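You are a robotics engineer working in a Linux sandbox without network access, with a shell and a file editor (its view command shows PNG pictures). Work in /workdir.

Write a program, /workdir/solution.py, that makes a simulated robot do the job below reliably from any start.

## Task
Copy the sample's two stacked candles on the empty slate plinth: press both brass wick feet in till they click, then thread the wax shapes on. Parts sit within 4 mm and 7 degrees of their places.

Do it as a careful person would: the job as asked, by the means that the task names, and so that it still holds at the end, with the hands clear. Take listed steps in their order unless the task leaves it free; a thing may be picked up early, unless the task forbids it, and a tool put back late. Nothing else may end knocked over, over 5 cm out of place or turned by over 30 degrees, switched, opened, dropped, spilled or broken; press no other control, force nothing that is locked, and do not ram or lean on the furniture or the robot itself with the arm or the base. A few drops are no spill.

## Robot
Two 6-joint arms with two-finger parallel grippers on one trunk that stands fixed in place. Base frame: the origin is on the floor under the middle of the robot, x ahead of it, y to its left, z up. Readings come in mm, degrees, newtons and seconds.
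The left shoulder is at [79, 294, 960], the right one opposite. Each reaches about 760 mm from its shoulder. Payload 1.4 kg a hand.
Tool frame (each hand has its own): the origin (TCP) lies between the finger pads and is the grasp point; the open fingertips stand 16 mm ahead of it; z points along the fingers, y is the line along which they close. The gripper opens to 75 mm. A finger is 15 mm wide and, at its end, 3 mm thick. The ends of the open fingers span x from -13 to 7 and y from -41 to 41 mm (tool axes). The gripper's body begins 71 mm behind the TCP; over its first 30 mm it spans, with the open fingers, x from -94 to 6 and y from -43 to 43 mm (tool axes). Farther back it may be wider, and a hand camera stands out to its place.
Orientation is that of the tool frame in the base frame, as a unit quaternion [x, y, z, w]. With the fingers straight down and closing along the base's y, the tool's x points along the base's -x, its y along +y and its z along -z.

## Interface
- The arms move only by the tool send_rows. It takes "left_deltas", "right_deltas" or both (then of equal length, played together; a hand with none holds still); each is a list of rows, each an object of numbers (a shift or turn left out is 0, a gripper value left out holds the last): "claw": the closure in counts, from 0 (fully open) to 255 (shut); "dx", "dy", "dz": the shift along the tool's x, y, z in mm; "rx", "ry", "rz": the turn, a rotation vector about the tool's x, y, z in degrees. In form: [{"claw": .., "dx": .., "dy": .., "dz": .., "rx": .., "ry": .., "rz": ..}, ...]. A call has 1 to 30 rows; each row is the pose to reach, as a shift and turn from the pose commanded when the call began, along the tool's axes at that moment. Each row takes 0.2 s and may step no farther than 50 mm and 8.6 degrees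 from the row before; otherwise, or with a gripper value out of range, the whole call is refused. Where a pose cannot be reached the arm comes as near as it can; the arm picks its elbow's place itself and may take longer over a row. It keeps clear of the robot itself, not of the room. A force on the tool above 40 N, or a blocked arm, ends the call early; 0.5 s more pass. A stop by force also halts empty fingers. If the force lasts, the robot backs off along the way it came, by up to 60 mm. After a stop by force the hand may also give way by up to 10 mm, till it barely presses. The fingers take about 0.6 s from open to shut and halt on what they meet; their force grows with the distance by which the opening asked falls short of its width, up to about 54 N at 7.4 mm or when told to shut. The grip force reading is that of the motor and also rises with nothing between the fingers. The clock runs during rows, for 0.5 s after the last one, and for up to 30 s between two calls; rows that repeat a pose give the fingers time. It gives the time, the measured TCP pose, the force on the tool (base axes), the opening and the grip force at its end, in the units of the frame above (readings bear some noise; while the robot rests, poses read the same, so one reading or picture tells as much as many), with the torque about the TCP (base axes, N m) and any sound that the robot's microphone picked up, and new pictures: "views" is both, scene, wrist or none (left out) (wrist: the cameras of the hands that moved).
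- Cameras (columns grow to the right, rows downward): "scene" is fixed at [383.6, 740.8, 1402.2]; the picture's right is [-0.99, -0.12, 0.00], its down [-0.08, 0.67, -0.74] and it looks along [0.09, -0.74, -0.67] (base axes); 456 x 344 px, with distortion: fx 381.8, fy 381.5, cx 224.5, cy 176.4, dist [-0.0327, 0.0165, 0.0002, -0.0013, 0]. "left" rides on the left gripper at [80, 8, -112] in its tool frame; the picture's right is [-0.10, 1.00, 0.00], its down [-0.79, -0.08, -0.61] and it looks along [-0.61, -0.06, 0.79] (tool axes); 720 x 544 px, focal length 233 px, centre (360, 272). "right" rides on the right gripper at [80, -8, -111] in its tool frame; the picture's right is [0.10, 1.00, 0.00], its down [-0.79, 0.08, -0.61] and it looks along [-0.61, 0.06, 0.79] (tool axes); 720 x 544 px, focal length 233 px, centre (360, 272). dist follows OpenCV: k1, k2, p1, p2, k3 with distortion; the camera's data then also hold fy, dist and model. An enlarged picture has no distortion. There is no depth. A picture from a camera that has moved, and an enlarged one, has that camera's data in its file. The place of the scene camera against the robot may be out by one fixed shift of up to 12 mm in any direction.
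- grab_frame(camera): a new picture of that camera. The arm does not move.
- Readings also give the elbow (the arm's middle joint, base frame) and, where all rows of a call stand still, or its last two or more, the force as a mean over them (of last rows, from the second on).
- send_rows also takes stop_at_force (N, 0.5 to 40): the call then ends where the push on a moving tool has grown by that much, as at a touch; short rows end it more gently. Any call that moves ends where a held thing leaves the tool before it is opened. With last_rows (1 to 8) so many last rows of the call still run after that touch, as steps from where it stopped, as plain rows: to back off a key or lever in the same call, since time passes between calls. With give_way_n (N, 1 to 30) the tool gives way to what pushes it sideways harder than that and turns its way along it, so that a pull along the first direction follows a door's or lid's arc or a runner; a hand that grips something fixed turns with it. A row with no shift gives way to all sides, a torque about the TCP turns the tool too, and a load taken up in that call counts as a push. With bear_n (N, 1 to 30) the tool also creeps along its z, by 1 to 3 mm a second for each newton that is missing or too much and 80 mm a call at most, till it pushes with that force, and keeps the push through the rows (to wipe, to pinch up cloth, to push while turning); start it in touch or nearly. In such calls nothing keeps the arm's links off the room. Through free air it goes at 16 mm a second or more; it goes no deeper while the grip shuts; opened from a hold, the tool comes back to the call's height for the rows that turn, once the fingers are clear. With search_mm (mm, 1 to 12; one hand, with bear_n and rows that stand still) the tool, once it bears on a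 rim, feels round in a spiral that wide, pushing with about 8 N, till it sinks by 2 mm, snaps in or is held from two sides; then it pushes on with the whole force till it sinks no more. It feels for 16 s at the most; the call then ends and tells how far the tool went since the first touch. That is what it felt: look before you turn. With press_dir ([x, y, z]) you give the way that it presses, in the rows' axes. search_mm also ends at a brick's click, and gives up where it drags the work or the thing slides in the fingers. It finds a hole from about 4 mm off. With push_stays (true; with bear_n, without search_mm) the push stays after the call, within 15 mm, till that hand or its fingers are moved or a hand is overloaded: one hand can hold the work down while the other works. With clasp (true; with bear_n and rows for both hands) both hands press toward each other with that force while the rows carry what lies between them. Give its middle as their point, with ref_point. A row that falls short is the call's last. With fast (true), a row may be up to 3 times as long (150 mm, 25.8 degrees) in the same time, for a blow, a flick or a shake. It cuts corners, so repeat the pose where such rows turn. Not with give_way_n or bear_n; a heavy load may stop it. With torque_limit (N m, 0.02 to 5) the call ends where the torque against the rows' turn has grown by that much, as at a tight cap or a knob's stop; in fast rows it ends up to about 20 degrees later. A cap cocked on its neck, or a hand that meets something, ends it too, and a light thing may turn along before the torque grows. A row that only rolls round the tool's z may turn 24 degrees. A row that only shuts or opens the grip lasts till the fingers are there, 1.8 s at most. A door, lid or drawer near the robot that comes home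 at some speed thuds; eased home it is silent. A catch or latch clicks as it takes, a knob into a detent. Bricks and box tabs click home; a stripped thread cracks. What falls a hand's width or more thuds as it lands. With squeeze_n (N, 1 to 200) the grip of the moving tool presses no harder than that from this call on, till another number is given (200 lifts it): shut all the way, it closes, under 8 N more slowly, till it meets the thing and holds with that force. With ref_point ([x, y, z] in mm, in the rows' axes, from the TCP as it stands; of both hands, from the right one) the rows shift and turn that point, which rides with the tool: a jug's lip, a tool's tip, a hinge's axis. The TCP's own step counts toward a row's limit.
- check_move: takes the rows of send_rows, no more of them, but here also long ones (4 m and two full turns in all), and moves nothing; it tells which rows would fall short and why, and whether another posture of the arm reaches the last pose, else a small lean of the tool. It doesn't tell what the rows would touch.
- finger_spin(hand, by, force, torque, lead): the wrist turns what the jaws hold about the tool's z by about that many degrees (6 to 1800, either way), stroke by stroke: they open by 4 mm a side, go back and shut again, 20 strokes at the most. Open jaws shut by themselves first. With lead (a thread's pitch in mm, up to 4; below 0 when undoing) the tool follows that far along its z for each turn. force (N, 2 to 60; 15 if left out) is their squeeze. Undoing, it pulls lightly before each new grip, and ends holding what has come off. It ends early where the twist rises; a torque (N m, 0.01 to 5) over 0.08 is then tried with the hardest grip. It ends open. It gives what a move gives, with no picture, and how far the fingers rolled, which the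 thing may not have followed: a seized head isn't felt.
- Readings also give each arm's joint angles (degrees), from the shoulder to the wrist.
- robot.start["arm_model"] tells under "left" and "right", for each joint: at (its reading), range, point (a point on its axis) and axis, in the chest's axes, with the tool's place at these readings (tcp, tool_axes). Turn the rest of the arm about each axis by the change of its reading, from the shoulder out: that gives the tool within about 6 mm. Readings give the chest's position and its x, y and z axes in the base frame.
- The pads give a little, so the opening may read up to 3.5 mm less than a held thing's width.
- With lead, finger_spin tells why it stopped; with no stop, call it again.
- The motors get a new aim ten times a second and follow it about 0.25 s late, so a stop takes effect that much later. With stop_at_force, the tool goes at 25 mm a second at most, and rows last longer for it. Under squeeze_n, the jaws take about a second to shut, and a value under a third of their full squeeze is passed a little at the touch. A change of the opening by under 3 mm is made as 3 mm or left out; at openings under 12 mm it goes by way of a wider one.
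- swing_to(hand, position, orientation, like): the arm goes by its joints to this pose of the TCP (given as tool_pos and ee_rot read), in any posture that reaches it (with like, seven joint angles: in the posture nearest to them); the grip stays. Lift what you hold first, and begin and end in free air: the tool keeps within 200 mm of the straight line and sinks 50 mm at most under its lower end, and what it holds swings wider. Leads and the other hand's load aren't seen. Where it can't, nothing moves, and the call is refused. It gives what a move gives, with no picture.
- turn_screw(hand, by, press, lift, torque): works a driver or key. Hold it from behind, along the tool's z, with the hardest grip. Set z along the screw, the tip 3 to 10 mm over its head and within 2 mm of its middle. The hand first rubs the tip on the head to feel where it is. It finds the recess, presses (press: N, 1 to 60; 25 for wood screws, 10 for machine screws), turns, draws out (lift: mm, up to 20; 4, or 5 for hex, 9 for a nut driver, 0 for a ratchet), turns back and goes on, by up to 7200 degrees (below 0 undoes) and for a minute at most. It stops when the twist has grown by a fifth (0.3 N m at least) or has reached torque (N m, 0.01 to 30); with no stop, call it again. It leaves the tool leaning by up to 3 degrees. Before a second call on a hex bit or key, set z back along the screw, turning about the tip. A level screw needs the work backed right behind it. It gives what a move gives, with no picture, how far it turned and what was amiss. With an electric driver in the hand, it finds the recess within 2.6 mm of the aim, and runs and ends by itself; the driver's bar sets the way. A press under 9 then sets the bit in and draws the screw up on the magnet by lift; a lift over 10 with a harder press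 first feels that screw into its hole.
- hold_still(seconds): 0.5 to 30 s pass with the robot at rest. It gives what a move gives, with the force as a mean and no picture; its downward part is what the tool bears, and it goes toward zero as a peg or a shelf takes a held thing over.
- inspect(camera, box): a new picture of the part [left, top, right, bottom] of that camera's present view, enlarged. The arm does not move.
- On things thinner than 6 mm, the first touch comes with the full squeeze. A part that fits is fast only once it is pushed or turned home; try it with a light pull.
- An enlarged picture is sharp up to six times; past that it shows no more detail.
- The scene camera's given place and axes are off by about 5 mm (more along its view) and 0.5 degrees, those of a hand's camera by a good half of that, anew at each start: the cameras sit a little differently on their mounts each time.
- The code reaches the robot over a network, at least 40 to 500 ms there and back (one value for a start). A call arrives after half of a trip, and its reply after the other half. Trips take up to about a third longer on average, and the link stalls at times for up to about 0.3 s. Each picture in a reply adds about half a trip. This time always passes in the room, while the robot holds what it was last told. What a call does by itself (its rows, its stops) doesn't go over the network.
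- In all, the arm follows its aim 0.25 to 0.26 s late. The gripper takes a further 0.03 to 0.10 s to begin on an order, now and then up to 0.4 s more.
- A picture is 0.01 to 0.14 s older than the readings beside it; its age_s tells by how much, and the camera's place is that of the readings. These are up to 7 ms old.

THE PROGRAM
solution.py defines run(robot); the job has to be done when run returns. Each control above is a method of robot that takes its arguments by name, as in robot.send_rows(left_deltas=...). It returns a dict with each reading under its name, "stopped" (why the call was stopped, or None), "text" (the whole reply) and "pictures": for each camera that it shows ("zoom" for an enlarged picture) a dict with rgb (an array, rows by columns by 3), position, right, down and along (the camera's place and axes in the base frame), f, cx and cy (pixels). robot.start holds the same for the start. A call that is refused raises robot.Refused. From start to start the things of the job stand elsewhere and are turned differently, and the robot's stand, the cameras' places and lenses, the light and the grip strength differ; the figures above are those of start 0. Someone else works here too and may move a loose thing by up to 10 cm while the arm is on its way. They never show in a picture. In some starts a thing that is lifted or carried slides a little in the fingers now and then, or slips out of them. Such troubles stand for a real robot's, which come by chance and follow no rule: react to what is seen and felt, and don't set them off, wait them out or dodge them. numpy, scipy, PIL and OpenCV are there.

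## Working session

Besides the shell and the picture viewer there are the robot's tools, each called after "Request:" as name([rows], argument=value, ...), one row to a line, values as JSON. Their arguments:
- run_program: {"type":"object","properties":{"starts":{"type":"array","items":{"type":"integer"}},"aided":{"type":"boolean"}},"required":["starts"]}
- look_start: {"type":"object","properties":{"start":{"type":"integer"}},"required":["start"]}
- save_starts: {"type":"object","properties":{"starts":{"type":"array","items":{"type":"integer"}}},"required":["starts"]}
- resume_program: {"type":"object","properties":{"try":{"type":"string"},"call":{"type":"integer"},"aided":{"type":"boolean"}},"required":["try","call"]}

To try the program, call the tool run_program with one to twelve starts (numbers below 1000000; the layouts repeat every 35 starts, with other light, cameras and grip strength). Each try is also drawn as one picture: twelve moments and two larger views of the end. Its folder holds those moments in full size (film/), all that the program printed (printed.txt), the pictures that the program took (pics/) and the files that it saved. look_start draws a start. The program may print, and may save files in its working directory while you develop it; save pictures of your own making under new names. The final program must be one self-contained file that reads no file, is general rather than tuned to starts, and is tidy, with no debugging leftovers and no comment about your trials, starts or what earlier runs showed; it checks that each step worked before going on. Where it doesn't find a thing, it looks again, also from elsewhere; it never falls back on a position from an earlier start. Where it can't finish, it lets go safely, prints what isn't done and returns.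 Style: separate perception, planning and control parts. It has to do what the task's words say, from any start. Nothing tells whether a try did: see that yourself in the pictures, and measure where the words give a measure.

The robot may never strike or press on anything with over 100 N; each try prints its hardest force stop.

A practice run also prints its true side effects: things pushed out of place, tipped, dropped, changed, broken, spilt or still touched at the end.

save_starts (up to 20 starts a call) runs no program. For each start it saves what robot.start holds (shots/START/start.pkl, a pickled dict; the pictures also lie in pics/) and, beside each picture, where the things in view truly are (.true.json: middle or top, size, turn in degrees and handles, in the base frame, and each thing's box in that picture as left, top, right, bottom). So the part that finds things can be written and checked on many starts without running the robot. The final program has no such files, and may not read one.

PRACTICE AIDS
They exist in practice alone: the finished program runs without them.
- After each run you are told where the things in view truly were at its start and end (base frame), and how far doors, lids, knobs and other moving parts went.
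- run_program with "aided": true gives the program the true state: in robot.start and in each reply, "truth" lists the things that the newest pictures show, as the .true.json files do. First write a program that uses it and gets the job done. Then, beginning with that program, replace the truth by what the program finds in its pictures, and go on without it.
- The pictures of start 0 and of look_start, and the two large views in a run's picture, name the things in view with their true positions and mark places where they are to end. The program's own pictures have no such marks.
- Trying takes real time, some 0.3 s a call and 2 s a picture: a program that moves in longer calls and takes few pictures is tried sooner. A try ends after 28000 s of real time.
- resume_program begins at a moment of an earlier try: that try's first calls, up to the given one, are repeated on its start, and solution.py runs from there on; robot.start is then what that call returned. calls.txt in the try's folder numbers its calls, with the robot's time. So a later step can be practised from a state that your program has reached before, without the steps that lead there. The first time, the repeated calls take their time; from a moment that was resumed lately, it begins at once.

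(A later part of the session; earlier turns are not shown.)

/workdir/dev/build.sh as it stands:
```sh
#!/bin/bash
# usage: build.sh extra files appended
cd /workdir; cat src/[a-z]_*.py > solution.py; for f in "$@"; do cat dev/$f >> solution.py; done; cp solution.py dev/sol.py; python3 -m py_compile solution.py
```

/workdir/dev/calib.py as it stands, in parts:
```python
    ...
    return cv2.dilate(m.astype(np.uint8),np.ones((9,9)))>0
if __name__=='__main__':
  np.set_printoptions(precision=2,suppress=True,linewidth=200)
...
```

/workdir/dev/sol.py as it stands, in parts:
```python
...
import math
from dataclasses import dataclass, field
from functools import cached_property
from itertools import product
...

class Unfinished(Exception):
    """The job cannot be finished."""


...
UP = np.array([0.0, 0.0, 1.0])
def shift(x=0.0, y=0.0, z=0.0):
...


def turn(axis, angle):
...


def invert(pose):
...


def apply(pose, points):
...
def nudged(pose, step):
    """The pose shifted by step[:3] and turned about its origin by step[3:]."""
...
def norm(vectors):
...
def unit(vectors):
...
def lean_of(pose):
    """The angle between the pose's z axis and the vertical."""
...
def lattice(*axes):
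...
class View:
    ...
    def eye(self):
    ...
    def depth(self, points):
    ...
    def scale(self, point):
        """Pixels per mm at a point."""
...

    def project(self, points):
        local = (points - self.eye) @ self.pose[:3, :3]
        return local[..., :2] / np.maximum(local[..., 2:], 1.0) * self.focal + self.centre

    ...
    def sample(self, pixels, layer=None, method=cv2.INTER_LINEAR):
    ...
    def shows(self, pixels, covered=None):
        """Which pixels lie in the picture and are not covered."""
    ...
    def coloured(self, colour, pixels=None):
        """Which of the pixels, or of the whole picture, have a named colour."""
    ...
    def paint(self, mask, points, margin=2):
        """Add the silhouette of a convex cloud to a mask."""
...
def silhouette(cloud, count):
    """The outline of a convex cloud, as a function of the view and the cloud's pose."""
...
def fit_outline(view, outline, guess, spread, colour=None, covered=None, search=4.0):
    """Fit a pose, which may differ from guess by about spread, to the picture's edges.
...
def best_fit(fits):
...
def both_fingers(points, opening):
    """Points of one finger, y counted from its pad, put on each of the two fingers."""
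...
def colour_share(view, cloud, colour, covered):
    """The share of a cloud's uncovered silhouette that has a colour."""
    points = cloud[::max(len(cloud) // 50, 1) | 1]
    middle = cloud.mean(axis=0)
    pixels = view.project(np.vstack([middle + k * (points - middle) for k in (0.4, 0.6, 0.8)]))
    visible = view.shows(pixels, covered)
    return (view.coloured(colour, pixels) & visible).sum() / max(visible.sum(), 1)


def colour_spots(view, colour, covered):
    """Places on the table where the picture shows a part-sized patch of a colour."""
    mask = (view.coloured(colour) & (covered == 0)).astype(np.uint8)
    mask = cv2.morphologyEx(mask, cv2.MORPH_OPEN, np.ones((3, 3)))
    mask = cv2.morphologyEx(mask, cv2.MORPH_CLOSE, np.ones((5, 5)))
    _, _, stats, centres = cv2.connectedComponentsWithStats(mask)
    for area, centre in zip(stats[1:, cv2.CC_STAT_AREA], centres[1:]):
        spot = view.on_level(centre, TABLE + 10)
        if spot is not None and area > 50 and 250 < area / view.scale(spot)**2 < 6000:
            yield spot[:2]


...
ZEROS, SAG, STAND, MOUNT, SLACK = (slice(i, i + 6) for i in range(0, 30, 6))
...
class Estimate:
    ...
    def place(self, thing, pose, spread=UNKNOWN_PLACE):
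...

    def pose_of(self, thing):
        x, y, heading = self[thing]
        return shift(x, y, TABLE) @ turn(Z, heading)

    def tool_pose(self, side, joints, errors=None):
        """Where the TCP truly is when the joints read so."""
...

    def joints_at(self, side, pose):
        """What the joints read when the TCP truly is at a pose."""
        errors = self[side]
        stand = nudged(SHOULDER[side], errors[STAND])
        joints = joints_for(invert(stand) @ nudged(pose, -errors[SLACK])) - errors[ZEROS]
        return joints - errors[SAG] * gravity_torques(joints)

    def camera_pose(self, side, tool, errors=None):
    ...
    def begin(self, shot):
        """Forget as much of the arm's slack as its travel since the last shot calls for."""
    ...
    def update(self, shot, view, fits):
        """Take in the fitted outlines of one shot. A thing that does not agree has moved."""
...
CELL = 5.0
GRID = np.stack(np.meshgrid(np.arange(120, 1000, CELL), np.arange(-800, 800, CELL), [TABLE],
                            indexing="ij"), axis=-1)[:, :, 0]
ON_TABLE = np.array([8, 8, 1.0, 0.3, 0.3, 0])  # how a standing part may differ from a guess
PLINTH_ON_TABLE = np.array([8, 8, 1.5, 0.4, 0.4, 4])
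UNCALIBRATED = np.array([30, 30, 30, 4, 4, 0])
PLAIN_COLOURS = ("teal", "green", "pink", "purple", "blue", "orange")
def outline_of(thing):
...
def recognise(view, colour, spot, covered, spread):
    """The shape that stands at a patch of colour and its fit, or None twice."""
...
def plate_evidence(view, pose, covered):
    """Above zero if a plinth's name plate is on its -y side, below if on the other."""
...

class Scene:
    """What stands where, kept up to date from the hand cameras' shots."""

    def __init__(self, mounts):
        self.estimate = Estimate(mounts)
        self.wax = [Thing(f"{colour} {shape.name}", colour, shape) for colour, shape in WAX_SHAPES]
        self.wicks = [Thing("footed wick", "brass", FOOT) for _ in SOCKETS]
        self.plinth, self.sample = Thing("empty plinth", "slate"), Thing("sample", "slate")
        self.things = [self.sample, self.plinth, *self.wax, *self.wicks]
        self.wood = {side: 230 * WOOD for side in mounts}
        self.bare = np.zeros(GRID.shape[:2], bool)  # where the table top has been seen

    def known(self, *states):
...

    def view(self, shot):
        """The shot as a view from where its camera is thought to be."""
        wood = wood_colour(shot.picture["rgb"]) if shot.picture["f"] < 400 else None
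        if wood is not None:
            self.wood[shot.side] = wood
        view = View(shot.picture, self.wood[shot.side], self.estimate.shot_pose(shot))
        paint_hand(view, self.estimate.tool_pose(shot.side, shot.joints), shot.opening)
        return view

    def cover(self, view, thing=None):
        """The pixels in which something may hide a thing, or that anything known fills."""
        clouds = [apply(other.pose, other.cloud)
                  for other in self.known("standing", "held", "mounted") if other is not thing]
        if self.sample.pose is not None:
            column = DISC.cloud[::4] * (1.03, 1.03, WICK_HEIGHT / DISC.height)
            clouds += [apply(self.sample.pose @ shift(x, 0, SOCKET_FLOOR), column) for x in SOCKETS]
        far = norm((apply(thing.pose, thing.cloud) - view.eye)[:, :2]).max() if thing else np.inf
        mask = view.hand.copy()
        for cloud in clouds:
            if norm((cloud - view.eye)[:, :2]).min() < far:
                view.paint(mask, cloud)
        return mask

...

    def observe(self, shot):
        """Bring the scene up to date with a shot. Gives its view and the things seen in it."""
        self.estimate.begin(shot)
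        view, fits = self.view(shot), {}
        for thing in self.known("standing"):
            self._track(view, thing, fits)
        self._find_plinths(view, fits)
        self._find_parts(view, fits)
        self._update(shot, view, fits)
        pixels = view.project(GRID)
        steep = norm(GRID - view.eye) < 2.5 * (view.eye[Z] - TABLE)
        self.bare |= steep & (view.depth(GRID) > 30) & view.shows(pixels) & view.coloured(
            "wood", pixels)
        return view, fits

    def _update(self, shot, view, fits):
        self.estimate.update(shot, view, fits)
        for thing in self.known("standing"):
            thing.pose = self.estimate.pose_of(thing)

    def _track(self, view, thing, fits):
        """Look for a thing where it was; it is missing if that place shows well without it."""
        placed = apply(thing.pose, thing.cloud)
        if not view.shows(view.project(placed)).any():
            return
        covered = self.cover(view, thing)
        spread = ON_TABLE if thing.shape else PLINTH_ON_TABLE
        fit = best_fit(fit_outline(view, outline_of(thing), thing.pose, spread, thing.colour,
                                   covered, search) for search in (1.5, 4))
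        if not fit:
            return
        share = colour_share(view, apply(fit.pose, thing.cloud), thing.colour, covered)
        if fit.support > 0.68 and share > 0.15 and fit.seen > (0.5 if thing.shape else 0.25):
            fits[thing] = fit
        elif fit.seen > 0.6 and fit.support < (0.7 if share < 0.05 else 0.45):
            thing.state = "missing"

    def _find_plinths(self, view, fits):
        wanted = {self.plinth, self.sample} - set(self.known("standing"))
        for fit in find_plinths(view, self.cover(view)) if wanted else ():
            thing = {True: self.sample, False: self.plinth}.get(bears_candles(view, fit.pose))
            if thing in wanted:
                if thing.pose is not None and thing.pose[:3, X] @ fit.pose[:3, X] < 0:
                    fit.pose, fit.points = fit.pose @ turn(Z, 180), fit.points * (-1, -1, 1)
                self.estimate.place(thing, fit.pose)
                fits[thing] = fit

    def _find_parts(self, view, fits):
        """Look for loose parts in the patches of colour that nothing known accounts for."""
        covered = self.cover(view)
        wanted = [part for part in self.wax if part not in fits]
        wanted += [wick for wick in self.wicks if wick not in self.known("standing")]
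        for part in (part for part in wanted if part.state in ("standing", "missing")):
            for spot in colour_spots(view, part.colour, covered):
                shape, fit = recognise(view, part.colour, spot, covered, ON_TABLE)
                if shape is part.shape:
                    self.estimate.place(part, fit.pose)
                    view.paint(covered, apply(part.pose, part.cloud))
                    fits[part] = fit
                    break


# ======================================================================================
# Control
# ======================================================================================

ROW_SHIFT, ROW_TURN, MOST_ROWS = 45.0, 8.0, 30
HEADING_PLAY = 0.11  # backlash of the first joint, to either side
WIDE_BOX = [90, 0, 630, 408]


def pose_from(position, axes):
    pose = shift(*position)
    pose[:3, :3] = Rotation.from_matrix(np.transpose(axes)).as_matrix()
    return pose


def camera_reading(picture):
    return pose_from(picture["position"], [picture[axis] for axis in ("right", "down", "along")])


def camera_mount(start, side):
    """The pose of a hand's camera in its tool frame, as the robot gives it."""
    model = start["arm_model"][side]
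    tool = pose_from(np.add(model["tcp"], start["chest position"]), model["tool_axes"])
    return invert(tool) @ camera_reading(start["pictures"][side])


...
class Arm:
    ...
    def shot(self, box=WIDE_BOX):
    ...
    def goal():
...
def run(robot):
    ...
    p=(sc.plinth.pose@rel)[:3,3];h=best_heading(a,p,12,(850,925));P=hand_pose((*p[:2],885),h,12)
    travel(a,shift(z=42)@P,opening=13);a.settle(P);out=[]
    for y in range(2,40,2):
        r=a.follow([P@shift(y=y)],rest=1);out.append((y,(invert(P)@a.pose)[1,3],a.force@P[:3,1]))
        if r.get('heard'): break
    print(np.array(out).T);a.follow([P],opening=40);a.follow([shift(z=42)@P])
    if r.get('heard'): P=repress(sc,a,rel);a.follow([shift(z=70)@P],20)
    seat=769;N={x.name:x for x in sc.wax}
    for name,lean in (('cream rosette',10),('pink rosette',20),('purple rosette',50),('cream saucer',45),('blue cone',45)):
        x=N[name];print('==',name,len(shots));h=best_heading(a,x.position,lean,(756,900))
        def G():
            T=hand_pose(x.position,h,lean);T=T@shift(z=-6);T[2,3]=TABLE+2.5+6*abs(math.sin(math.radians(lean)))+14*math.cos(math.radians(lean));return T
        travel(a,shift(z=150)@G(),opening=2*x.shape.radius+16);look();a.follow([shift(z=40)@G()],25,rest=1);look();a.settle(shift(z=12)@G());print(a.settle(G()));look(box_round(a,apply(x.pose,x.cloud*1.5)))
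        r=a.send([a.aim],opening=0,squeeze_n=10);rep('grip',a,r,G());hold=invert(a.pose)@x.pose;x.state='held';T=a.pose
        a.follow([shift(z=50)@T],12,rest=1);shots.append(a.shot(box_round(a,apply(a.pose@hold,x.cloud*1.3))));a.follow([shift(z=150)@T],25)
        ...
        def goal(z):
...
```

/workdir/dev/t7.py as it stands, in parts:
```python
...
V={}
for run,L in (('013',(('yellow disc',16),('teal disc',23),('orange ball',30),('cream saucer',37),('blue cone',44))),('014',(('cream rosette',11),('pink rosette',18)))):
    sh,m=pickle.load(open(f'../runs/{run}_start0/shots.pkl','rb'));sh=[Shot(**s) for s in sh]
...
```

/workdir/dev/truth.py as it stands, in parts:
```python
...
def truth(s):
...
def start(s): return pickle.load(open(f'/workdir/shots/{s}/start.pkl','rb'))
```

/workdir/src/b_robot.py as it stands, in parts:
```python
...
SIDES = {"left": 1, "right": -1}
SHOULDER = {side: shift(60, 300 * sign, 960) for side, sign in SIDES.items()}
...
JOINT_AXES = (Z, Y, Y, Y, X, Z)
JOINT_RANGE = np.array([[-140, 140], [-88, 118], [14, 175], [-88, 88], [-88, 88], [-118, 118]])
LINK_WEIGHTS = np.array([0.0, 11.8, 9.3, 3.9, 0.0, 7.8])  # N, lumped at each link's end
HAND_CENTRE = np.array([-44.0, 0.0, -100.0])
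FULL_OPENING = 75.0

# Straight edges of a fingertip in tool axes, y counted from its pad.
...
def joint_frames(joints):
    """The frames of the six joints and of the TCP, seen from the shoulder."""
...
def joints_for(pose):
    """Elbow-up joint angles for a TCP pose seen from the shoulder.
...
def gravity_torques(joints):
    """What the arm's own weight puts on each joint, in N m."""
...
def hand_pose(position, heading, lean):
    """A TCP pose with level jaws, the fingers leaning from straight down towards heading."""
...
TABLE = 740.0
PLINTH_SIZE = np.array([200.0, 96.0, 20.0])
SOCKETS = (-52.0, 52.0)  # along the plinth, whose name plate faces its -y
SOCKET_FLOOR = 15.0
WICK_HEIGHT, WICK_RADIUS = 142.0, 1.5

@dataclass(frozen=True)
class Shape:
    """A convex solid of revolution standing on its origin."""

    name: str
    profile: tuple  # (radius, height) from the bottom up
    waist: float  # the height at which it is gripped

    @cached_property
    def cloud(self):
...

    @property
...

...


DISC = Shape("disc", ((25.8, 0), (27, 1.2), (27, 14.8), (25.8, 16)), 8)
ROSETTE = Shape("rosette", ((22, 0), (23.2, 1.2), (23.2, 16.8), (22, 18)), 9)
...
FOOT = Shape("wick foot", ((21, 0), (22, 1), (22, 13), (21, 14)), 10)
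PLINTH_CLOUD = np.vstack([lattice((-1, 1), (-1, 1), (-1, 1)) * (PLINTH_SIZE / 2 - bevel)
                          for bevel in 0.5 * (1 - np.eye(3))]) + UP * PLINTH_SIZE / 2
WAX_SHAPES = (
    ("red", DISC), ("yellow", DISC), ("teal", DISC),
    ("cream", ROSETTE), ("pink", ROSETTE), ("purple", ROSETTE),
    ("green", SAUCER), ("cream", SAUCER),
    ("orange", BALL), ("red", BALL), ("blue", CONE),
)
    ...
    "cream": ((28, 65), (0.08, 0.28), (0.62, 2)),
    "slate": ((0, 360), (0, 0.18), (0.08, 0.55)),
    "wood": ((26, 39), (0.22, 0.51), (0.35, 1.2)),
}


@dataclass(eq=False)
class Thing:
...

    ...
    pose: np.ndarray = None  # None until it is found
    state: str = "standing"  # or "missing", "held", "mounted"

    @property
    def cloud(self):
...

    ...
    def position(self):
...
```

```bash
cd /workdir && python3 - <<'EOF'
def sub(p,a,b,new,incl=False):
    s=open(p).read();i=s.index(a);j=s.index(b,i) if b else len(s);open(p,'w').write(s[:i]+new+s[j:])
def rep(p,a,b):
    s=open(p).read();assert s.count(a)==1,(p,a,s.count(a));open(p,'w').write(s.replace(a,b))
open('dev/ed.py','w').write('''def sub(p,a,b,new):
    p='/workdir/src/'+p;s=open(p).read();assert s.count(a)==1,(p,a,s.count(a));i=s.index(a);j=s.index(b,i) if b else len(s);open(p,'w').write(s[:i]+new+s[j:])
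def rep(p,a,b):
    p='/workdir/src/'+p;s=open(p).read();assert s.count(a)==1,(p,a,s.count(a));open(p,'w').write(s.replace(a,b))
''')
p='src/b_robot.py'
rep(p,'    waist: float  # the height at which it is gripped\n','')
sub(p,'DISC = Shape','PLINTH_CLOUD','''DISC = Shape("disc", ((25.5, 0), (27, 1.5), (27, 14.5), (25.5, 16)))
ROSETTE = Shape("rosette", ((22.1, 0), (23.6, 1.5), (23.6, 16.5), (22.1, 18)))
SAUCER = Shape("saucer", ((10, 0), (25, 7), (25, 15), (10, 22)))
BALL = Shape("ball", tuple((math.sqrt(18.95**2 - (z - 15)**2), z) for z in range(0, 31, 3)))
CONE = Shape("cone", ((17.5, 0), (17.5, 9.3), (6.6, 26)))
FOOT = Shape("wick foot", ((21.1, 0), (21.9, 0.8), (21.9, 13.2), (21.1, 14)))
''')
rep(p,'''FULL_OPENING = 75.0
''','''JOINT_GIVE = np.degrees(1 / np.array([80, 80, 80, 10, 10, 10]))  # per N m
FULL_OPENING = 75.0
GRIP_POINT = np.array([0.0, 0.0, 6.0])  # where a held part's axis crosses the pads
FINGERTIP_CORNERS = lattice((-6, 6), (0,), (14,))
PALM, PALM_EDGE = -64.0, 6.0  # the gripper's body lies behind this z and this x
SHELF = lattice((-100, 160), (-450, 450), (810, 865))  # the robot's own, under its shoulders
''')
rep(p,'''"held", "mounted"
''','''"held", "mounted"
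    seat: np.ndarray = None  # where on the plinth it belongs
''')
p='src/e_scene.py'
rep(p,'np.arange(120, 1000, CELL), np.arange(-800, 800, CELL)','np.arange(170, 1000, CELL), np.arange(-750, 750, CELL)')
rep(p,'''class Scene:
''','''def candle_scorer(view, foot):
    """A function that tells how many mm of a candle show the colours of a stack of parts."""
    toward = (view.eye - foot) * (1, 1, 0)
    distance, eye_height = norm(toward), view.eye[Z] - foot[Z]
    heights = np.arange(-40, 180)
    strip = np.linspace(-6, 6, 5)[:, None] * np.cross(UP, unit(toward))
    pixels = view.project(foot + heights[:, None, None] * UP + strip)
    sums = {colour: np.cumsum(view.coloured(IN_ANY_LIGHT.get(colour, colour), pixels).mean(axis=1))
            for colour, _ in WAX_SHAPES}

    def on_axis(shape, base, side):
        """The heights on the candle's axis that line up with a profile's near or far side."""
        return [eye_height + (base + z - eye_height) * distance / (distance + side * radius)
                for radius, z in shape.profile]

    @cache
    def score(stack):
        bases = np.cumsum([0] + [part.shape.height for part in stack])
        borders = [min(on_axis(part.shape, base, -1)) for part, base in zip(stack, bases)]
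        borders += [max(on_axis(part.shape, bases[-2], 1)) for part in stack[-1:]]
        return sum(np.ptp(np.interp(borders[i:i + 2], heights, sums[part.colour]))
                   for i, part in enumerate(stack))

    return score


def read_candles(view, pose, parts):
    """The stacks of parts that best explain the sample's colours, and the share they explain."""
    scorers = [candle_scorer(view, apply(pose, (x, 0, SOCKET_FLOOR + FOOT.height)))
               for x in SOCKETS]

    def matched(stacks):
        return sum(score(stack) for score, stack in zip(scorers, stacks))

    def length(stack):
        return sum(part.shape.height for part in stack)

    beam = [((), ())]
    for _ in parts:
        grown = {stacks for first, second in beam for part in set(parts) - {*first, *second}
                 for stacks in ((first + (part,), second), (first, second + (part,)))
                 if max(map(length, stacks)) <= WICK_HEIGHT - FOOT.height}
        beam = sorted(grown, key=lambda stacks: length(sum(stacks, ())) - matched(stacks))[:300]
    return (beam[0], matched(beam[0]) / length(parts)) if beam else (None, 0.0)


class Scene:
''')
rep(p,'''        self.bare = np.zeros(GRID.shape[:2], bool)  # where the table top has been seen
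''','''        self.plate_votes = {self.plinth: 0.0, self.sample: 0.0}
        self.seen = np.zeros(GRID.shape[:2], bool)
        self.explained = np.zeros(GRID.shape[:2], bool)  # as bare table or a known thing
''')
rep(p,'''    def view(self, shot):''','''    def seat_of(self, part):
        return apply(self.plinth.pose, part.seat)

    def below(self, part):
        """The parts that belong under a part."""
        return [other for other in self.wicks + self.wax if other.seat is not None
                and other.seat[X] == part.seat[X] and other.seat[Z] < part.seat[Z]]

    def clutter(self):
        """The cells of the table on which something unknown stands."""
        unknown = (self.seen & ~self.explained).astype(np.uint8)
        return cv2.morphologyEx(unknown, cv2.MORPH_OPEN, np.ones((5, 5)))

    def view(self, shot):''')
rep(p,'''        mask = view.hand.copy()
''','''        mask = view.hand.copy()
        if view.eye[X] < SHELF[:, X].max():
            for y in range(-450, 450, 100):
                view.paint(mask, np.clip(SHELF, (100, y, 0), (np.inf, y + 100, np.inf)))
''')
sub(p,'    def observe(self, shot):','    def _find_plinths','''    def observe(self, shot):
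        """Bring the scene up to date with a shot. Gives its view and the things seen in it."""
        self.estimate.begin(shot)
        view, fits = self.view(shot), {}
        for thing in self.known("standing"):
            self._track(view, thing, fits)
        self._find_plinths(view, fits)
        self._find_parts(view, fits)
        self._update(shot, view, fits)
        self._find_seated(view)
        self._find_plates(view, fits)
        self._map_table(view, fits)
        return view, fits

    def measure_grip(self, shot, part, grip):
        """The TCP's pose in the frame of the part that it holds, or None if that does not show."""
        view, outline = self.view(shot), silhouette(part.cloud, 90)
        view.pose = self.estimate.camera_pose(shot.side, np.eye(4))
        for tilts, search in (((0,), 2.5), ((-24, -12, 0, 12, 24), 8)):
            guesses = [shift(*GRIP_POINT) @ turn(Y, tilt) @ shift(*-GRIP_POINT) @ invert(grip)
                       for tilt in tilts]
            fit = best_fit(fit_outline(view, outline, guess, IN_HAND, part.colour, search=search)
                           for guess in guesses)
            if fit and fit.support > 0.72:
                return invert(fit.pose)
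        return None

    def read_sample(self, view):
        """Give each part its seat, if the view shows the sample's candles clearly."""
        pixels = view.project(apply(self.sample.pose, lattice(SOCKETS, (0,), range(20, 150, 10))))
        if not view.shows(pixels).all():
            return False
        stacks, share = read_candles(view, self.sample.pose, self.wax)
        if share < 0.75:
            return False
        for x, stack in zip(SOCKETS, stacks):
            height = SOCKET_FLOOR + FOOT.height
            for part in stack:
                part.seat = np.array([x, 0, height])
                height += part.shape.height
        return True

    def _update(self, shot, view, fits):
        self.estimate.update(shot, view, fits)
        for thing in self.known("standing"):
            thing.pose = self.estimate.pose_of(thing)
        for part in self.known("mounted"):
            part.pose = shift(*self.seat_of(part))

    def _track(self, view, thing, fits):
        """Look for a thing where it was; it is missing if that place shows well without it."""
        placed = apply(thing.pose, thing.cloud)
        if not view.shows(view.project(placed)).any() or not view.overlooks(thing.position, 3.5):
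            return
        covered = self.cover(view, thing)
        spread = ON_TABLE if thing.shape else PLINTH_ON_TABLE
        fit = best_fit(fit_outline(view, outline_of(thing), thing.pose, spread, thing.colour,
                                   covered, search) for search in (1.5, 4))
        if not fit:
            return
        share = colour_share(view, apply(fit.pose, thing.cloud), thing.colour, covered)
        if fit.support > 0.68 and share > 0.15 and fit.seen > (0.5 if thing.shape else 0.25):
            fits[thing] = fit
        elif fit.seen > 0.6 and fit.support < (0.7 if share < 0.05 else 0.45):
            thing.state = "missing"

''')
sub(p,'    def _find_parts(self',None,'''    def _find_parts(self, view, fits):
        """Look for missing parts in the patches of colour that nothing known accounts for."""
        covered = self.cover(view)
        for part in (part for part in self.wax + self.wicks if part.state == "missing"):
            for spot in colour_spots(view, part.colour, covered):
                shape, fit = recognise(view, part.colour, spot, covered, ON_TABLE)
                if shape is part.shape:
                    self.estimate.place(part, fit.pose)
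                    view.paint(covered, apply(part.pose, part.cloud))
                    fits[part] = fit
                    break

    def _find_seated(self, view):
        """Look for missing parts on top of the candles."""
        for part in self.known("missing"):
            if part.seat is None or any(other.state != "mounted" for other in self.below(part)):
                continue
            pose = shift(*self.seat_of(part))
            cloud = np.maximum(part.cloud, (-np.inf, -np.inf, PLINTH_SIZE[Z] - part.seat[Z]))
            fit = fit_outline(view, silhouette(cloud, 56), pose, SEATED, part.colour, search=2)
            if (fit and fit.seen > 0.5 and fit.support > 0.6
                    and norm((fit.pose - pose)[:3, 3]) < 4 and lean_of(fit.pose) < 7
                    and colour_share(view, apply(pose, cloud), part.colour, view.hand) > 0.3):
                part.pose, part.state = pose, "mounted"

    def _find_plates(self, view, fits):
        """Turn each plinth's frame so that its name plate faces -y, until that is certain."""
        for plinth in self.plate_votes.keys() & fits.keys():
            if self.plate_votes[plinth] < CERTAIN:
                votes = self.plate_votes[plinth] + plate_evidence(
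                    view, plinth.pose, self.cover(view, plinth))
                if votes < 0:
                    self.estimate.reverse(plinth)
                self.plate_votes[plinth] = abs(votes)

    def _map_table(self, view, fits):
        pixels = view.project(GRID)
        seen = view.overlooks(GRID, 2.5) & view.shows(pixels, self.cover(view))
        self.seen |= seen
        self.explained |= seen & view.coloured("wood", pixels)
        for thing in fits:
            local = abs(apply(invert(thing.pose), GRID))
            self.explained |= (local < thing.cloud.max(axis=0) + 12).all(axis=2)


''')
rep(p,'UNCALIBRATED =','''SEATED = np.array([2, 2, 1.5, 1.5, 1.5, 0])
IN_HAND = np.array([3, 0.7, 3, 2, 8, 2])
CERTAIN = 1.5  # votes for the side that a name plate is on
UNCALIBRATED =''')
rep('src/b_robot.py','''"standing"  # or "missing", "held"''','''"missing"  # or "standing", "held"''')
rep('src/b_robot.py','''    "slate": ((0''','''    "pale": ((24, 70), (0.04, 0.36), (0.33, 2)),
    "slate": ((0''')
rep('src/b_robot.py','''(0.35, 1.2)),
}
''','''(0.35, 1.2)),
}
IN_ANY_LIGHT = {"cream": "pale"}
''')
rep('src/a_head.py','import cached_property','import cache, cached_property')
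rep('src/a_head.py','dataclass, field','dataclass')
p='src/c_vision.py'
rep(p,'''    def project(self''','''    def overlooks(self, points, slant):
        """Which points are near, or at most slant times as far off as they lie below."""
        farthest = np.maximum(slant * (self.eye[Z] - points[..., Z]), 220)
        return (self.depth(points) > 30) & (norm(points - self.eye) < farthest)

    def project(self''')
rep(p,'''    return (view.coloured(colour, pixels) & visible).sum() / max(visible.sum(), 1)''','''    matching = view.coloured(IN_ANY_LIGHT.get(colour, colour), pixels)
    return (matching & visible).sum() / max(visible.sum(), 1)''')
rep(p,'''        if spot is not None and area > 50 and 250 < area / view.scale(spot)**2 < 6000:
''','''        if (spot is not None and view.overlooks(spot, 2.2)
                and area > 50 and 250 < area / view.scale(spot)**2 < 6000):
''')
rep('src/d_filter.py','''    def pose_of(self''','''    def reverse(self, thing):
        self.mean[self.slots[thing][2]] += 180
        thing.pose = self.pose_of(thing)

    def pose_of(self''')
rep('src/d_filter.py','''    def joints_at(self, side, pose):
        """What the joints read when the TCP truly is at a pose."""
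        errors = self[side]
        stand = nudged(SHOULDER[side], errors[STAND])
        joints = joints_for(invert(stand) @ nudged(pose, -errors[SLACK])) - errors[ZEROS]
        return joints - errors[SAG] * gravity_torques(joints)
''','''    def rough_joints_at(self, side, pose):
        stand = nudged(SHOULDER[side], self[side][STAND])
        return joints_for(invert(stand) @ pose) - self[side][ZEROS]

    def joints_at(self, side, pose):
        """What the joints read when the TCP truly is at a pose."""
        joints = self.rough_joints_at(side, nudged(pose, -self[side][SLACK]))
        return joints - self[side][SAG] * gravity_torques(joints)
''')
rep('src/b_robot.py','[[-140, 140], [-88, 118], [14, 175], [-88, 88], [-88, 88], [-118, 118]]','[[-140, 140], [-25, 116], [28, 155], [-86, 86], [-86, 86], [-116, 116]]')
EOF
cat > src/g_plan.py <<'EOF'
# ======================================================================================
# Planning
# ======================================================================================

CRUISE = TABLE + SOCKET_FLOOR + WICK_HEIGHT + 25  # above everything on the table
HOVER = 45.0
WAX_LEANS, WICK_LEANS = (-12, 0, 15, 30, 45, 50, 54), (12, 30, 45, 52, 60, 68)
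STEEPEST_PRESS = 52  # the greatest lean at which the wrist presses well
GENTLE_DROP = 22.0  # how far a shape may slide down its wick
LEAST_GAP = 6.0

# Joint angles of the left arm; the right arm mirrors them.
PARKED = (70, 0, 92, 75, 0, 0)
SURVEY = ((20, 5, 92, 78, 0, 20), (-35, 3, 95, 78, 0, -35), (-30, 25, 66, 76, -12, 70),
          (-30, 30, 55, 76, 0, -25), (-25, 25, 66, 78, 12, -100), (8, 32, 52, 76, 0, -10),
          (15, 25, 66, 78, -12, 95))


def posture(side, joints):
    sign = SIDES[side]
    return np.multiply(joints, (sign, 1, 1, 1, sign, sign))


def open_width(part):
    return 50.0 if part.shape is FOOT else min(2 * part.shape.radius + 18, FULL_OPENING)


@cache
def hand_spheres(opening):
    """Rows of x, y, z and radius that cover the gripper, the wrist and the camera."""
    finger = []
    for z in np.linspace(14, PALM, 9):
        thickness = np.interp(-z, (-14, 13, 56), (3, 7, 34))
        finger += [(x, y, z) for x in np.linspace(6, z - 21, round((45 - z) / 12))
                   for y in (0, thickness)]
    half = max(55, opening / 2 + 35)
    body = lattice(np.linspace(6, -94, 8), np.linspace(-half, half, 10), (PALM, -95))
    points = np.vstack([*both_fingers(np.array(finger), opening), body])
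    return np.vstack([
        np.pad(points, ((0, 0), (0, 1))),
        lattice((-44,), (0,), (-115, -140, -165), (36,)),
        lattice((5, 25, 45, 65), (0,), (-127,), (14,)),
        lattice((84,), (-10, 10), (-123,), (15,)),
    ])


def placed_spheres(pose, spheres):
    return np.c_[apply(pose, spheres[:, :3]), spheres[:, 3]]


def underside(pose):
    """The height of the hand's lowest point."""
    spheres = placed_spheres(pose, hand_spheres(FULL_OPENING))
    return (spheres[:, Z] - spheres[:, 3]).min()


def forearm_spheres(side, joints):
    elbow, wrist, hand = (SHOULDER[side] @ joint_frames(joints))[2:5, :3, 3]
    centres = np.vstack([np.linspace(elbow, wrist, 9), np.linspace(wrist, hand, 3)])
    return np.c_[centres, [35] * 9 + [45] * 3]


def headroom(grip):
    """How far up a held part's axis a wick may reach before it nears the gripper's body."""
    origin, axis = invert(grip)[:3, 3], grip[Z, :3]
    length = (PALM - origin[Z]) / min(axis[Z], -0.1)
    return np.inf if origin[X] + length * axis[X] > PALM_EDGE + 5 else length - 6


def grip_for(part, lean):
    """The TCP's pose in a part's frame: as low as the table and the wick let the hand come."""
    grip = hand_pose((0, 0, 0), 0, lean) @ shift(*-GRIP_POINT)
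    if part.shape is FOOT:
        return shift(z=max(WICK_HEIGHT - headroom(grip), 40 - underside(grip))) @ grip
    return shift(z=3 - apply(grip, FINGERTIP_CORNERS)[:, Z].min()) @ grip


def block(pose, length, width, top, radius=0.0):
    """An upright obstacle, as a function that gives the distances of points from it."""
    inverse = invert(pose)

    def distances(points):
        beyond = np.maximum(abs(apply(inverse, points)[:, :2]) - (length / 2, width / 2), 0)
        return norm(np.maximum(np.c_[norm(beyond) - radius, points[:, Z] - top], 0))

    return distances


def post(position, radius, height):
    return block(shift(*position), 0, 0, position[Z] + height, radius)


def heap(cells, top):
    """The obstacle that stands on some cells of the table's grid."""
    aside = CELL * cv2.distanceTransform(1 - cells, cv2.DIST_L2, 3)

    def distances(points):
        index = np.round((points - GRID[0, 0])[:, :2] / CELL).astype(int)
        row, column = np.clip(index, 0, np.array(cells.shape) - 1).T
        return np.hypot(aside[row, column], np.maximum(points[:, Z] - top, 0))

    return distances


def clearance(spheres, obstacles):
    return min((distances(spheres[:, :3]) - spheres[:, 3]).min() for distances in obstacles)


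@dataclass
class Site:
    """A place at which a part is taken up or put down."""

    position: np.ndarray
    wick: float  # how far a wick stands up from there
    obstacles: list


@dataclass
class Stance:
    """How a hand holds a part at a site."""

    side: str
    grip: np.ndarray  # the TCP's pose in the part's frame
    heading: float
    low: float  # how far above the site the part is when the hand can go no lower
    high: float  # the same, when the hand is clear of the site
    ease: float = 0.0  # up to 1, with room to spare in the joints and round the hand

    def at(self, position, rise=0.0):
        return shift(*(position + UP * rise)) @ turn(Z, self.heading) @ self.grip


class Planner:
    """Chooses arms, grips, viewpoints and routes."""

    def __init__(self, scene):
        self.scene, self.estimate = scene, scene.estimate

    def obstacles(self, ignoring):
        scene, found = self.scene, []
        for thing in set(scene.known("standing", "mounted")) - set(ignoring) - {scene.sample}:
            if thing.shape:
                found.append(post(thing.position, thing.shape.radius, thing.shape.height))
            else:
                found.append(block(thing.pose, *PLINTH_SIZE[:2], TABLE + PLINTH_SIZE[Z]))
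            if thing.shape is FOOT:
                found.append(post(thing.position, 10, WICK_HEIGHT + 5))
        found.append(block(scene.sample.pose, *PLINTH_SIZE[:2], TABLE + PLINTH_SIZE[Z]))
        found += [post(apply(scene.sample.pose, (x, 0, SOCKET_FLOOR)), DISC.radius + 4, WICK_HEIGHT)
                  for x in SOCKETS]
        found += [post(shoulder[:3, 3], 75, 300) for shoulder in SHOULDER.values()]
        found.append(block(shift(*SHELF.mean(axis=0)), *np.ptp(SHELF, axis=0)[:2], SHELF.max()))
        return found + [heap(scene.clutter(), TABLE + 55)]

    def table_site(self, part, position):
        return Site(position, WICK_HEIGHT if part.shape is FOOT else 0.0, self.obstacles([part]))

    def seat_site(self, part):
        obstacles = self.obstacles([part, self.scene.plinth, *self.scene.below(part)])
        return Site(self.scene.seat_of(part), SOCKET_FLOOR + WICK_HEIGHT - part.seat[Z], obstacles)

    def leeway(self, side, pose):
        """How far the joints are from their limits at a pose."""
        joints = self.estimate.rough_joints_at(side, pose)
        return np.minimum(joints - JOINT_RANGE[:, 0], JOINT_RANGE[:, 1] - joints).min()

    def stance(self, side, grip, opening, site, headings=range(0, 360, 10)):
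        """The easiest stance with a given grip at a site, or None."""
        low = max(site.wick - headroom(grip), 0.0)
        high = max(site.wick + 10 - apply(grip, FINGERTIP_CORNERS)[:, Z].min(), HOVER)
        best = None
        for heading in headings:
            stance = Stance(side, grip, heading, low, high)
            pose = stance.at(site.position, low)
            leeway = self.leeway(side, stance.at(site.position, high))
            if leeway < 1:
                continue
            joints = self.estimate.rough_joints_at(side, pose)
            spheres = np.vstack([placed_spheres(pose, hand_spheres(opening)),
                                 forearm_spheres(side, joints)])
            room = min(min(leeway, self.leeway(side, pose)) / 10,
                       (clearance(spheres, site.obstacles) - LEAST_GAP) / 18, 1)
            stance.ease = room * (1 - (abs(joints[4]) + abs(joints[5])) / 1000)
            if stance.ease > (best.ease if best else 0):
                best = stance
        return best

    def carry(self, part, source, target, leans):
        """The merit of the best way to carry a part between two sites, and its two stances."""
        best = (-np.inf, None, None)
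        for side, lean in product(SIDES, leans):
            grip = grip_for(part, lean)
            put = self.stance(side, grip, open_width(part), target)
            take = put and self.stance(side, grip, open_width(part), source)
            if take:
                merit = (min(take.ease, put.ease) - put.low / 50 - (put.low > GENTLE_DROP)
                         - abs(lean - 15) / 300 - max(lean - 45, 0) / 18)
                best = max(best, (merit, take, put), key=lambda option: option[0])
        return best

    def free_spots(self, part):
        """Places in the middle of the table with room for a part, the nearest first."""
        cells = GRID[::8, ::8][(self.scene.seen & self.scene.explained)[::8, ::8]]
        cells = cells[(abs(cells[:, :2] - (420, 0)) < (160, 420)).all(axis=1)]
        gaps = np.min([distances(cells) for distances in self.obstacles([part])], axis=0)
        return sorted(cells[gaps > part.shape.radius + 28], key=lambda cell: norm(
            cell - part.position) + norm(cell - self.scene.plinth.position))

    def next_move(self, part):
        """The stance to take a part up in, and the spot at which it has to change hands, if any."""
        source, seat = self.table_site(part, part.position), self.seat_site(part)
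        leans = last_leans = WAX_LEANS
        if part.shape is FOOT:
            leans, last_leans = WICK_LEANS, [lean for lean in WICK_LEANS if lean <= STEEPEST_PRESS]
        merit, take, _ = self.carry(part, source, seat, last_leans)
        move = take, None
        for spot in self.free_spots(part):
            if merit > -0.5:
                break
            stop = Site(spot, source.wick, source.obstacles)
            first, take, _ = self.carry(part, source, stop, leans)
            second = self.carry(part, stop, seat, last_leans)[0] if take else first
            if min(first, second) - 0.8 > merit:
                merit, move = min(first, second) - 0.8, (take, spot)
        if move[0] is None:
            raise Unfinished(f"no hand can bring the {part.name} to its place")
        return move

    def viewpoints(self, point, leans=(10, 25, 40, 55)):
        """Arms and poses from which a point shows beside the fingers, the easiest first."""
        found = []
        for side, lean, heading in product(SIDES, leans, range(0, 360, 30)):
            pose = hand_pose(point, heading, lean) @ shift(x=-30)
            pose = pose @ shift(z=(underside(pose) - CRUISE) / math.cos(math.radians(lean)))
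            leeway = self.leeway(side, pose)
            if leeway > 3 and self.in_front(side, pose):
                found.append((leans.index(lean) - min(leeway, 30) / 12, side, pose))
        return [option[1:] for option in sorted(found, key=lambda option: option[0])]

    def in_front(self, side, pose):
        """Whether a hand is clear of both shoulders."""
        shoulders = [post(shoulder[:3, 3], 75, 300) for shoulder in SHOULDER.values()]
        return clearance(placed_spheres(pose, hand_spheres(FULL_OPENING)), shoulders) > 20

    def aloft(self, side, pose, hang=0.0):
        """The reachable pose nearest to one raised until what hangs from it clears everything."""
        for _ in range(3):
            rise = max(CRUISE - min(underside(pose), pose[Z, 3] - hang), 0)
            joints = self.estimate.joints_at(side, shift(z=rise) @ pose)
            within = np.clip(joints, *JOINT_RANGE.T)
            if np.array_equal(joints, within):
                return shift(z=rise) @ pose
            joints[[1, 3]] -= (within[2] - joints[2]) / 2  # keeps the aim as the elbow bends
            pose = self.estimate.tool_pose(side, np.clip(joints, *JOINT_RANGE.T))
        return pose

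    def route(self, side, start, goal, hang=0.0):
        """Poses that lead up from start and over everything to the place above goal."""
        first, last = (self.estimate.joints_at(side, self.aloft(side, pose, hang))
                       for pose in (start, goal))
        count = 2 + math.ceil((abs(last - first) / (2.5, 2.5, 3, 4, 4, 4.5)).max())
        shares = (1 - np.cos(np.linspace(0, math.pi, count))) / 2
        poses = [self.estimate.tool_pose(side, first + (last - first) * share) for share in shares]
        return [self.aloft(side, pose, hang) for pose in poses]


EOF
cd dev && ./build.sh && cat > p1.py <<'EOF'
from sol import *
from truth import *
import time,sys
L=['red disc','cream rosette','green saucer','yellow disc','pink rosette','blue cone'],['teal disc','orange ball','purple rosette','cream saucer','red ball']
def make(s):
    d=start(s);sc=Scene({k:camera_mount(d,k) for k in SIDES});N={t.name:t for t in sc.things};wk=list(sc.wicks)
    sc.estimate.place(sc.sample,shift(800,150,740)@turn(Z,-90));sc.seen[:]=sc.explained[:]=True
    for t in truth(s):
        n=t['name'].replace(' wax','').replace(' slate','').replace('finished ','');P=shift(*t['centre'][:2],740)@turn(Z,[v for k,v in t.items() if 'turn' in k or 'yaw' in k][0])
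        if n=='sample sign': sc.explained&=~(abs(apply(invert(P),GRID))<(65,30,9)).all(2)
        else: sc.estimate.place(wk.pop() if 'wick' in n else N[n],P)
    for x,l in zip(SOCKETS,L):
        h=29
        for n in l: N[n].seat=np.array([x,0,h]);h+=N[n].shape.height
    return sc
if __name__=='__main__':
  for s in map(int,sys.argv[1:]) if sys.argv[1:] else range(35):
    sc=make(s);pl=Planner(sc);t0=time.time();out=[]
    ws=sorted([w for w in sc.wicks if w.pose is not None],key=lambda w:w.position[1])
    for w,x in zip(ws,sorted(SOCKETS,key=lambda x:x*sc.plinth.pose[1,0])): w.seat=np.array([x,0,15.])
    for p in ws+sorted(sc.wax,key=lambda p:p.seat[2]):
        if p.pose is None: out.append('?')
        else:
          o=''
          for k in range(3):
            try: st,spot=pl.next_move(p)
            except Unfinished: o+='FAIL'+str(p.position[:2]);break
            put=pl.stance(st.side,st.grip,open_width(p),pl.seat_site(p) if spot is None else pl.table_site(p,spot));e=min(st.ease,put.ease)
            o+=f"{st.side[0]}{math.degrees(math.asin(st.grip[0,2])):.0f}"+(f"d{put.low:.0f}" if put.low>0.5 else '')+(f"e{e:.1f}" if e<0.45 else '')
            if spot is None: break
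            o+='>';p.pose=shift(*spot)
          out.append(o)
        p.pose=shift(*sc.seat_of(p));p.state='mounted'
    print(s,*out,f'{time.time()-t0:.0f}s')
EOF
python3 p1.py
```

```text
0 r60>r30 l45 r50d12 l-12 l-12 r45d6 r45 r30 l15 l30 l15 r30 l15 25s
1 r45 l30 r15>l50d12 l50d12 l45d6 r45d6 l45 l30 l30 l30 l30 r45 l30 4s
2 l45 r30 l-12 l50d12 l-12 r-12 r45 r15d3 l15 l30 l15 r30 l15 5s
3 l30 r45>l45 r15>l54d2 l-12 l45d6 l-12 l45 l45 l45e0.4 l30 l45 r50 l45 29s
4 r45 l30 l50d12 l50d12 r45d6 l50 r45 l30 l45 l30 r45 l45 r45 3s
5 r12 l12 r-12 l-12e0.3 l-12 r-12 r-12 l30 l15 r-12e0.1 r-12 r-12 l-12 7s
6 r12 r30 r-12e0.2 r-12 l45d6 r-12 l45 r15d3 r50 l30 l45 r15 r30 5s
7 r45e0.3 l45 r-12 l50d12 l45d6 r45d6e0.2 r45 r15d3 l45 l30 l45 r15 r15 5s
8 r30 l12 r-12 l-12e0.4 l-12 r-12 r-12 r15d3 l15 l15 l15 r30 l30 7s
9 r52 l30 l50d12 l-12 l-12 l-12 l30d6 l15d3 l15 r45 l15 r45 l15 5s
10 r12 l30 r50d12 l-12 l-12 l-12 l45 r30 l15 l15 l15 r-12 l45 6s
11 r30 l45 l50d12e0.2 l-12e0.4 l-12 r45d6 r45 r30 l15 r30 l15 r30 l45 4s
12 r30 l45 r50d12 r50d12 l45d6 r45d6 l45 r30 l45 r45 l45 r30 r45 3s
13 l60>l30 l45 r50d12 l-12 r45d6 r45d6 r45 r45 r30 r45 r30 r45 l30 29s
14 r30 l30 r-12 r50d12 r45d6 r-12 r45 r15d3 l30 r15 l30 r15 l30 4s
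15 l12 l12 r-12 l54d2 l-12 r-12 r-12 l30 l15 l15 r-12 r-12 l15 7s
16 r45 r45 r50d12 l-12 l-12 l45d6e0.2 l45 l15d3 l15 l15 r15 l45 l30 5s
17 r45 l30 r50d12 l50d12 r45d6 l45d6 l45 l30 l45 l30 l45 l45 r45 3s
18 r45e0.3 r30 l-12 l-12 l-12 r45d6 r45 r30 l15 l15 r-12 r30 l0 6s
19 r45e0.2 r45 r50d12e0.1 l-12 l45d6e0.2 r-12 r-12e0.2 r-12 l15 l15 r-12e0.1 r0 l15 64s
20 r30 l52e0.1 r-12 l-12 l-12 l50 r-12 r30 l0 l-12 l0 r30 l0 6s
21 l30 r45 r50d12 r-12 l-12 r45d6 r45 r30 l45 l30 l15 r-12 l15 5s
22 r45 l45 l54d2e0.4 l-12 l-12 l-12 l45 l30 l15 l15 l15 l30 l45 4s
23 r45 l12 l54d2 l50d12 l-12 l-12 l45 l30 l15 l0 l15 l15 l15 5s
24 r30 l12 r50d12e0.4 l-12 l-12 r45d6 r45 r30 l45 l15 l15 r15 l15 5s
25 l60>r45e0.2 r45 r-12 r50d12 l-12 r-12 r30d6 l30 l-12 l30 r0 r0 r15 35s
26 r30 r30 r-12 r50d12 r-12 r-12 r45 r15d3 l45 r50 r0 r15 r0 5s
27 r12 r30 r-12 l-12 l-12 r-12 r45 r30 l15 r30 l15 l15 r45 7s
28 l45 l45 r54d2 l-12 l45d6 r45d6 l45 r45 l30 l15 l15 r45 l15 5s
29 l45 l30 r-12 r-12 r-12 r-12 r-12 r30 l45 r30 r15 r15 l45 6s
30 r30 r45 l54d2 l-12e0.2 l-12 r45d6 r45 r30 l-12 l0>r45 l-12 r45 l-12 13s
31 r52 l45 r50d12 l30>r54d2 r45d6 r50 r45 r54 r45 l50e0.2 l45 l50 l30 29s
32 r30 r30 l-12 l-12 l-12 r-12 l30d6 r30 l15 l15 l15 r15 l15 6s
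33 r30 l45e0.3 r-12 l-12 l-12 r-12 r-12 r30 l-12 l15 r15 r-12 l0 6s
34 r52 l30 r-12 l54d2 r-12 r45d6 r45 r15d3 l45e0.3 l30 r15 r45 l45 4s/workdir/dev/sol.py:1127: RuntimeWarning: overflow encountered in multiply
  aside = CELL * cv2.distanceTransform(1 - cells, cv2.DIST_L2, 3)
```

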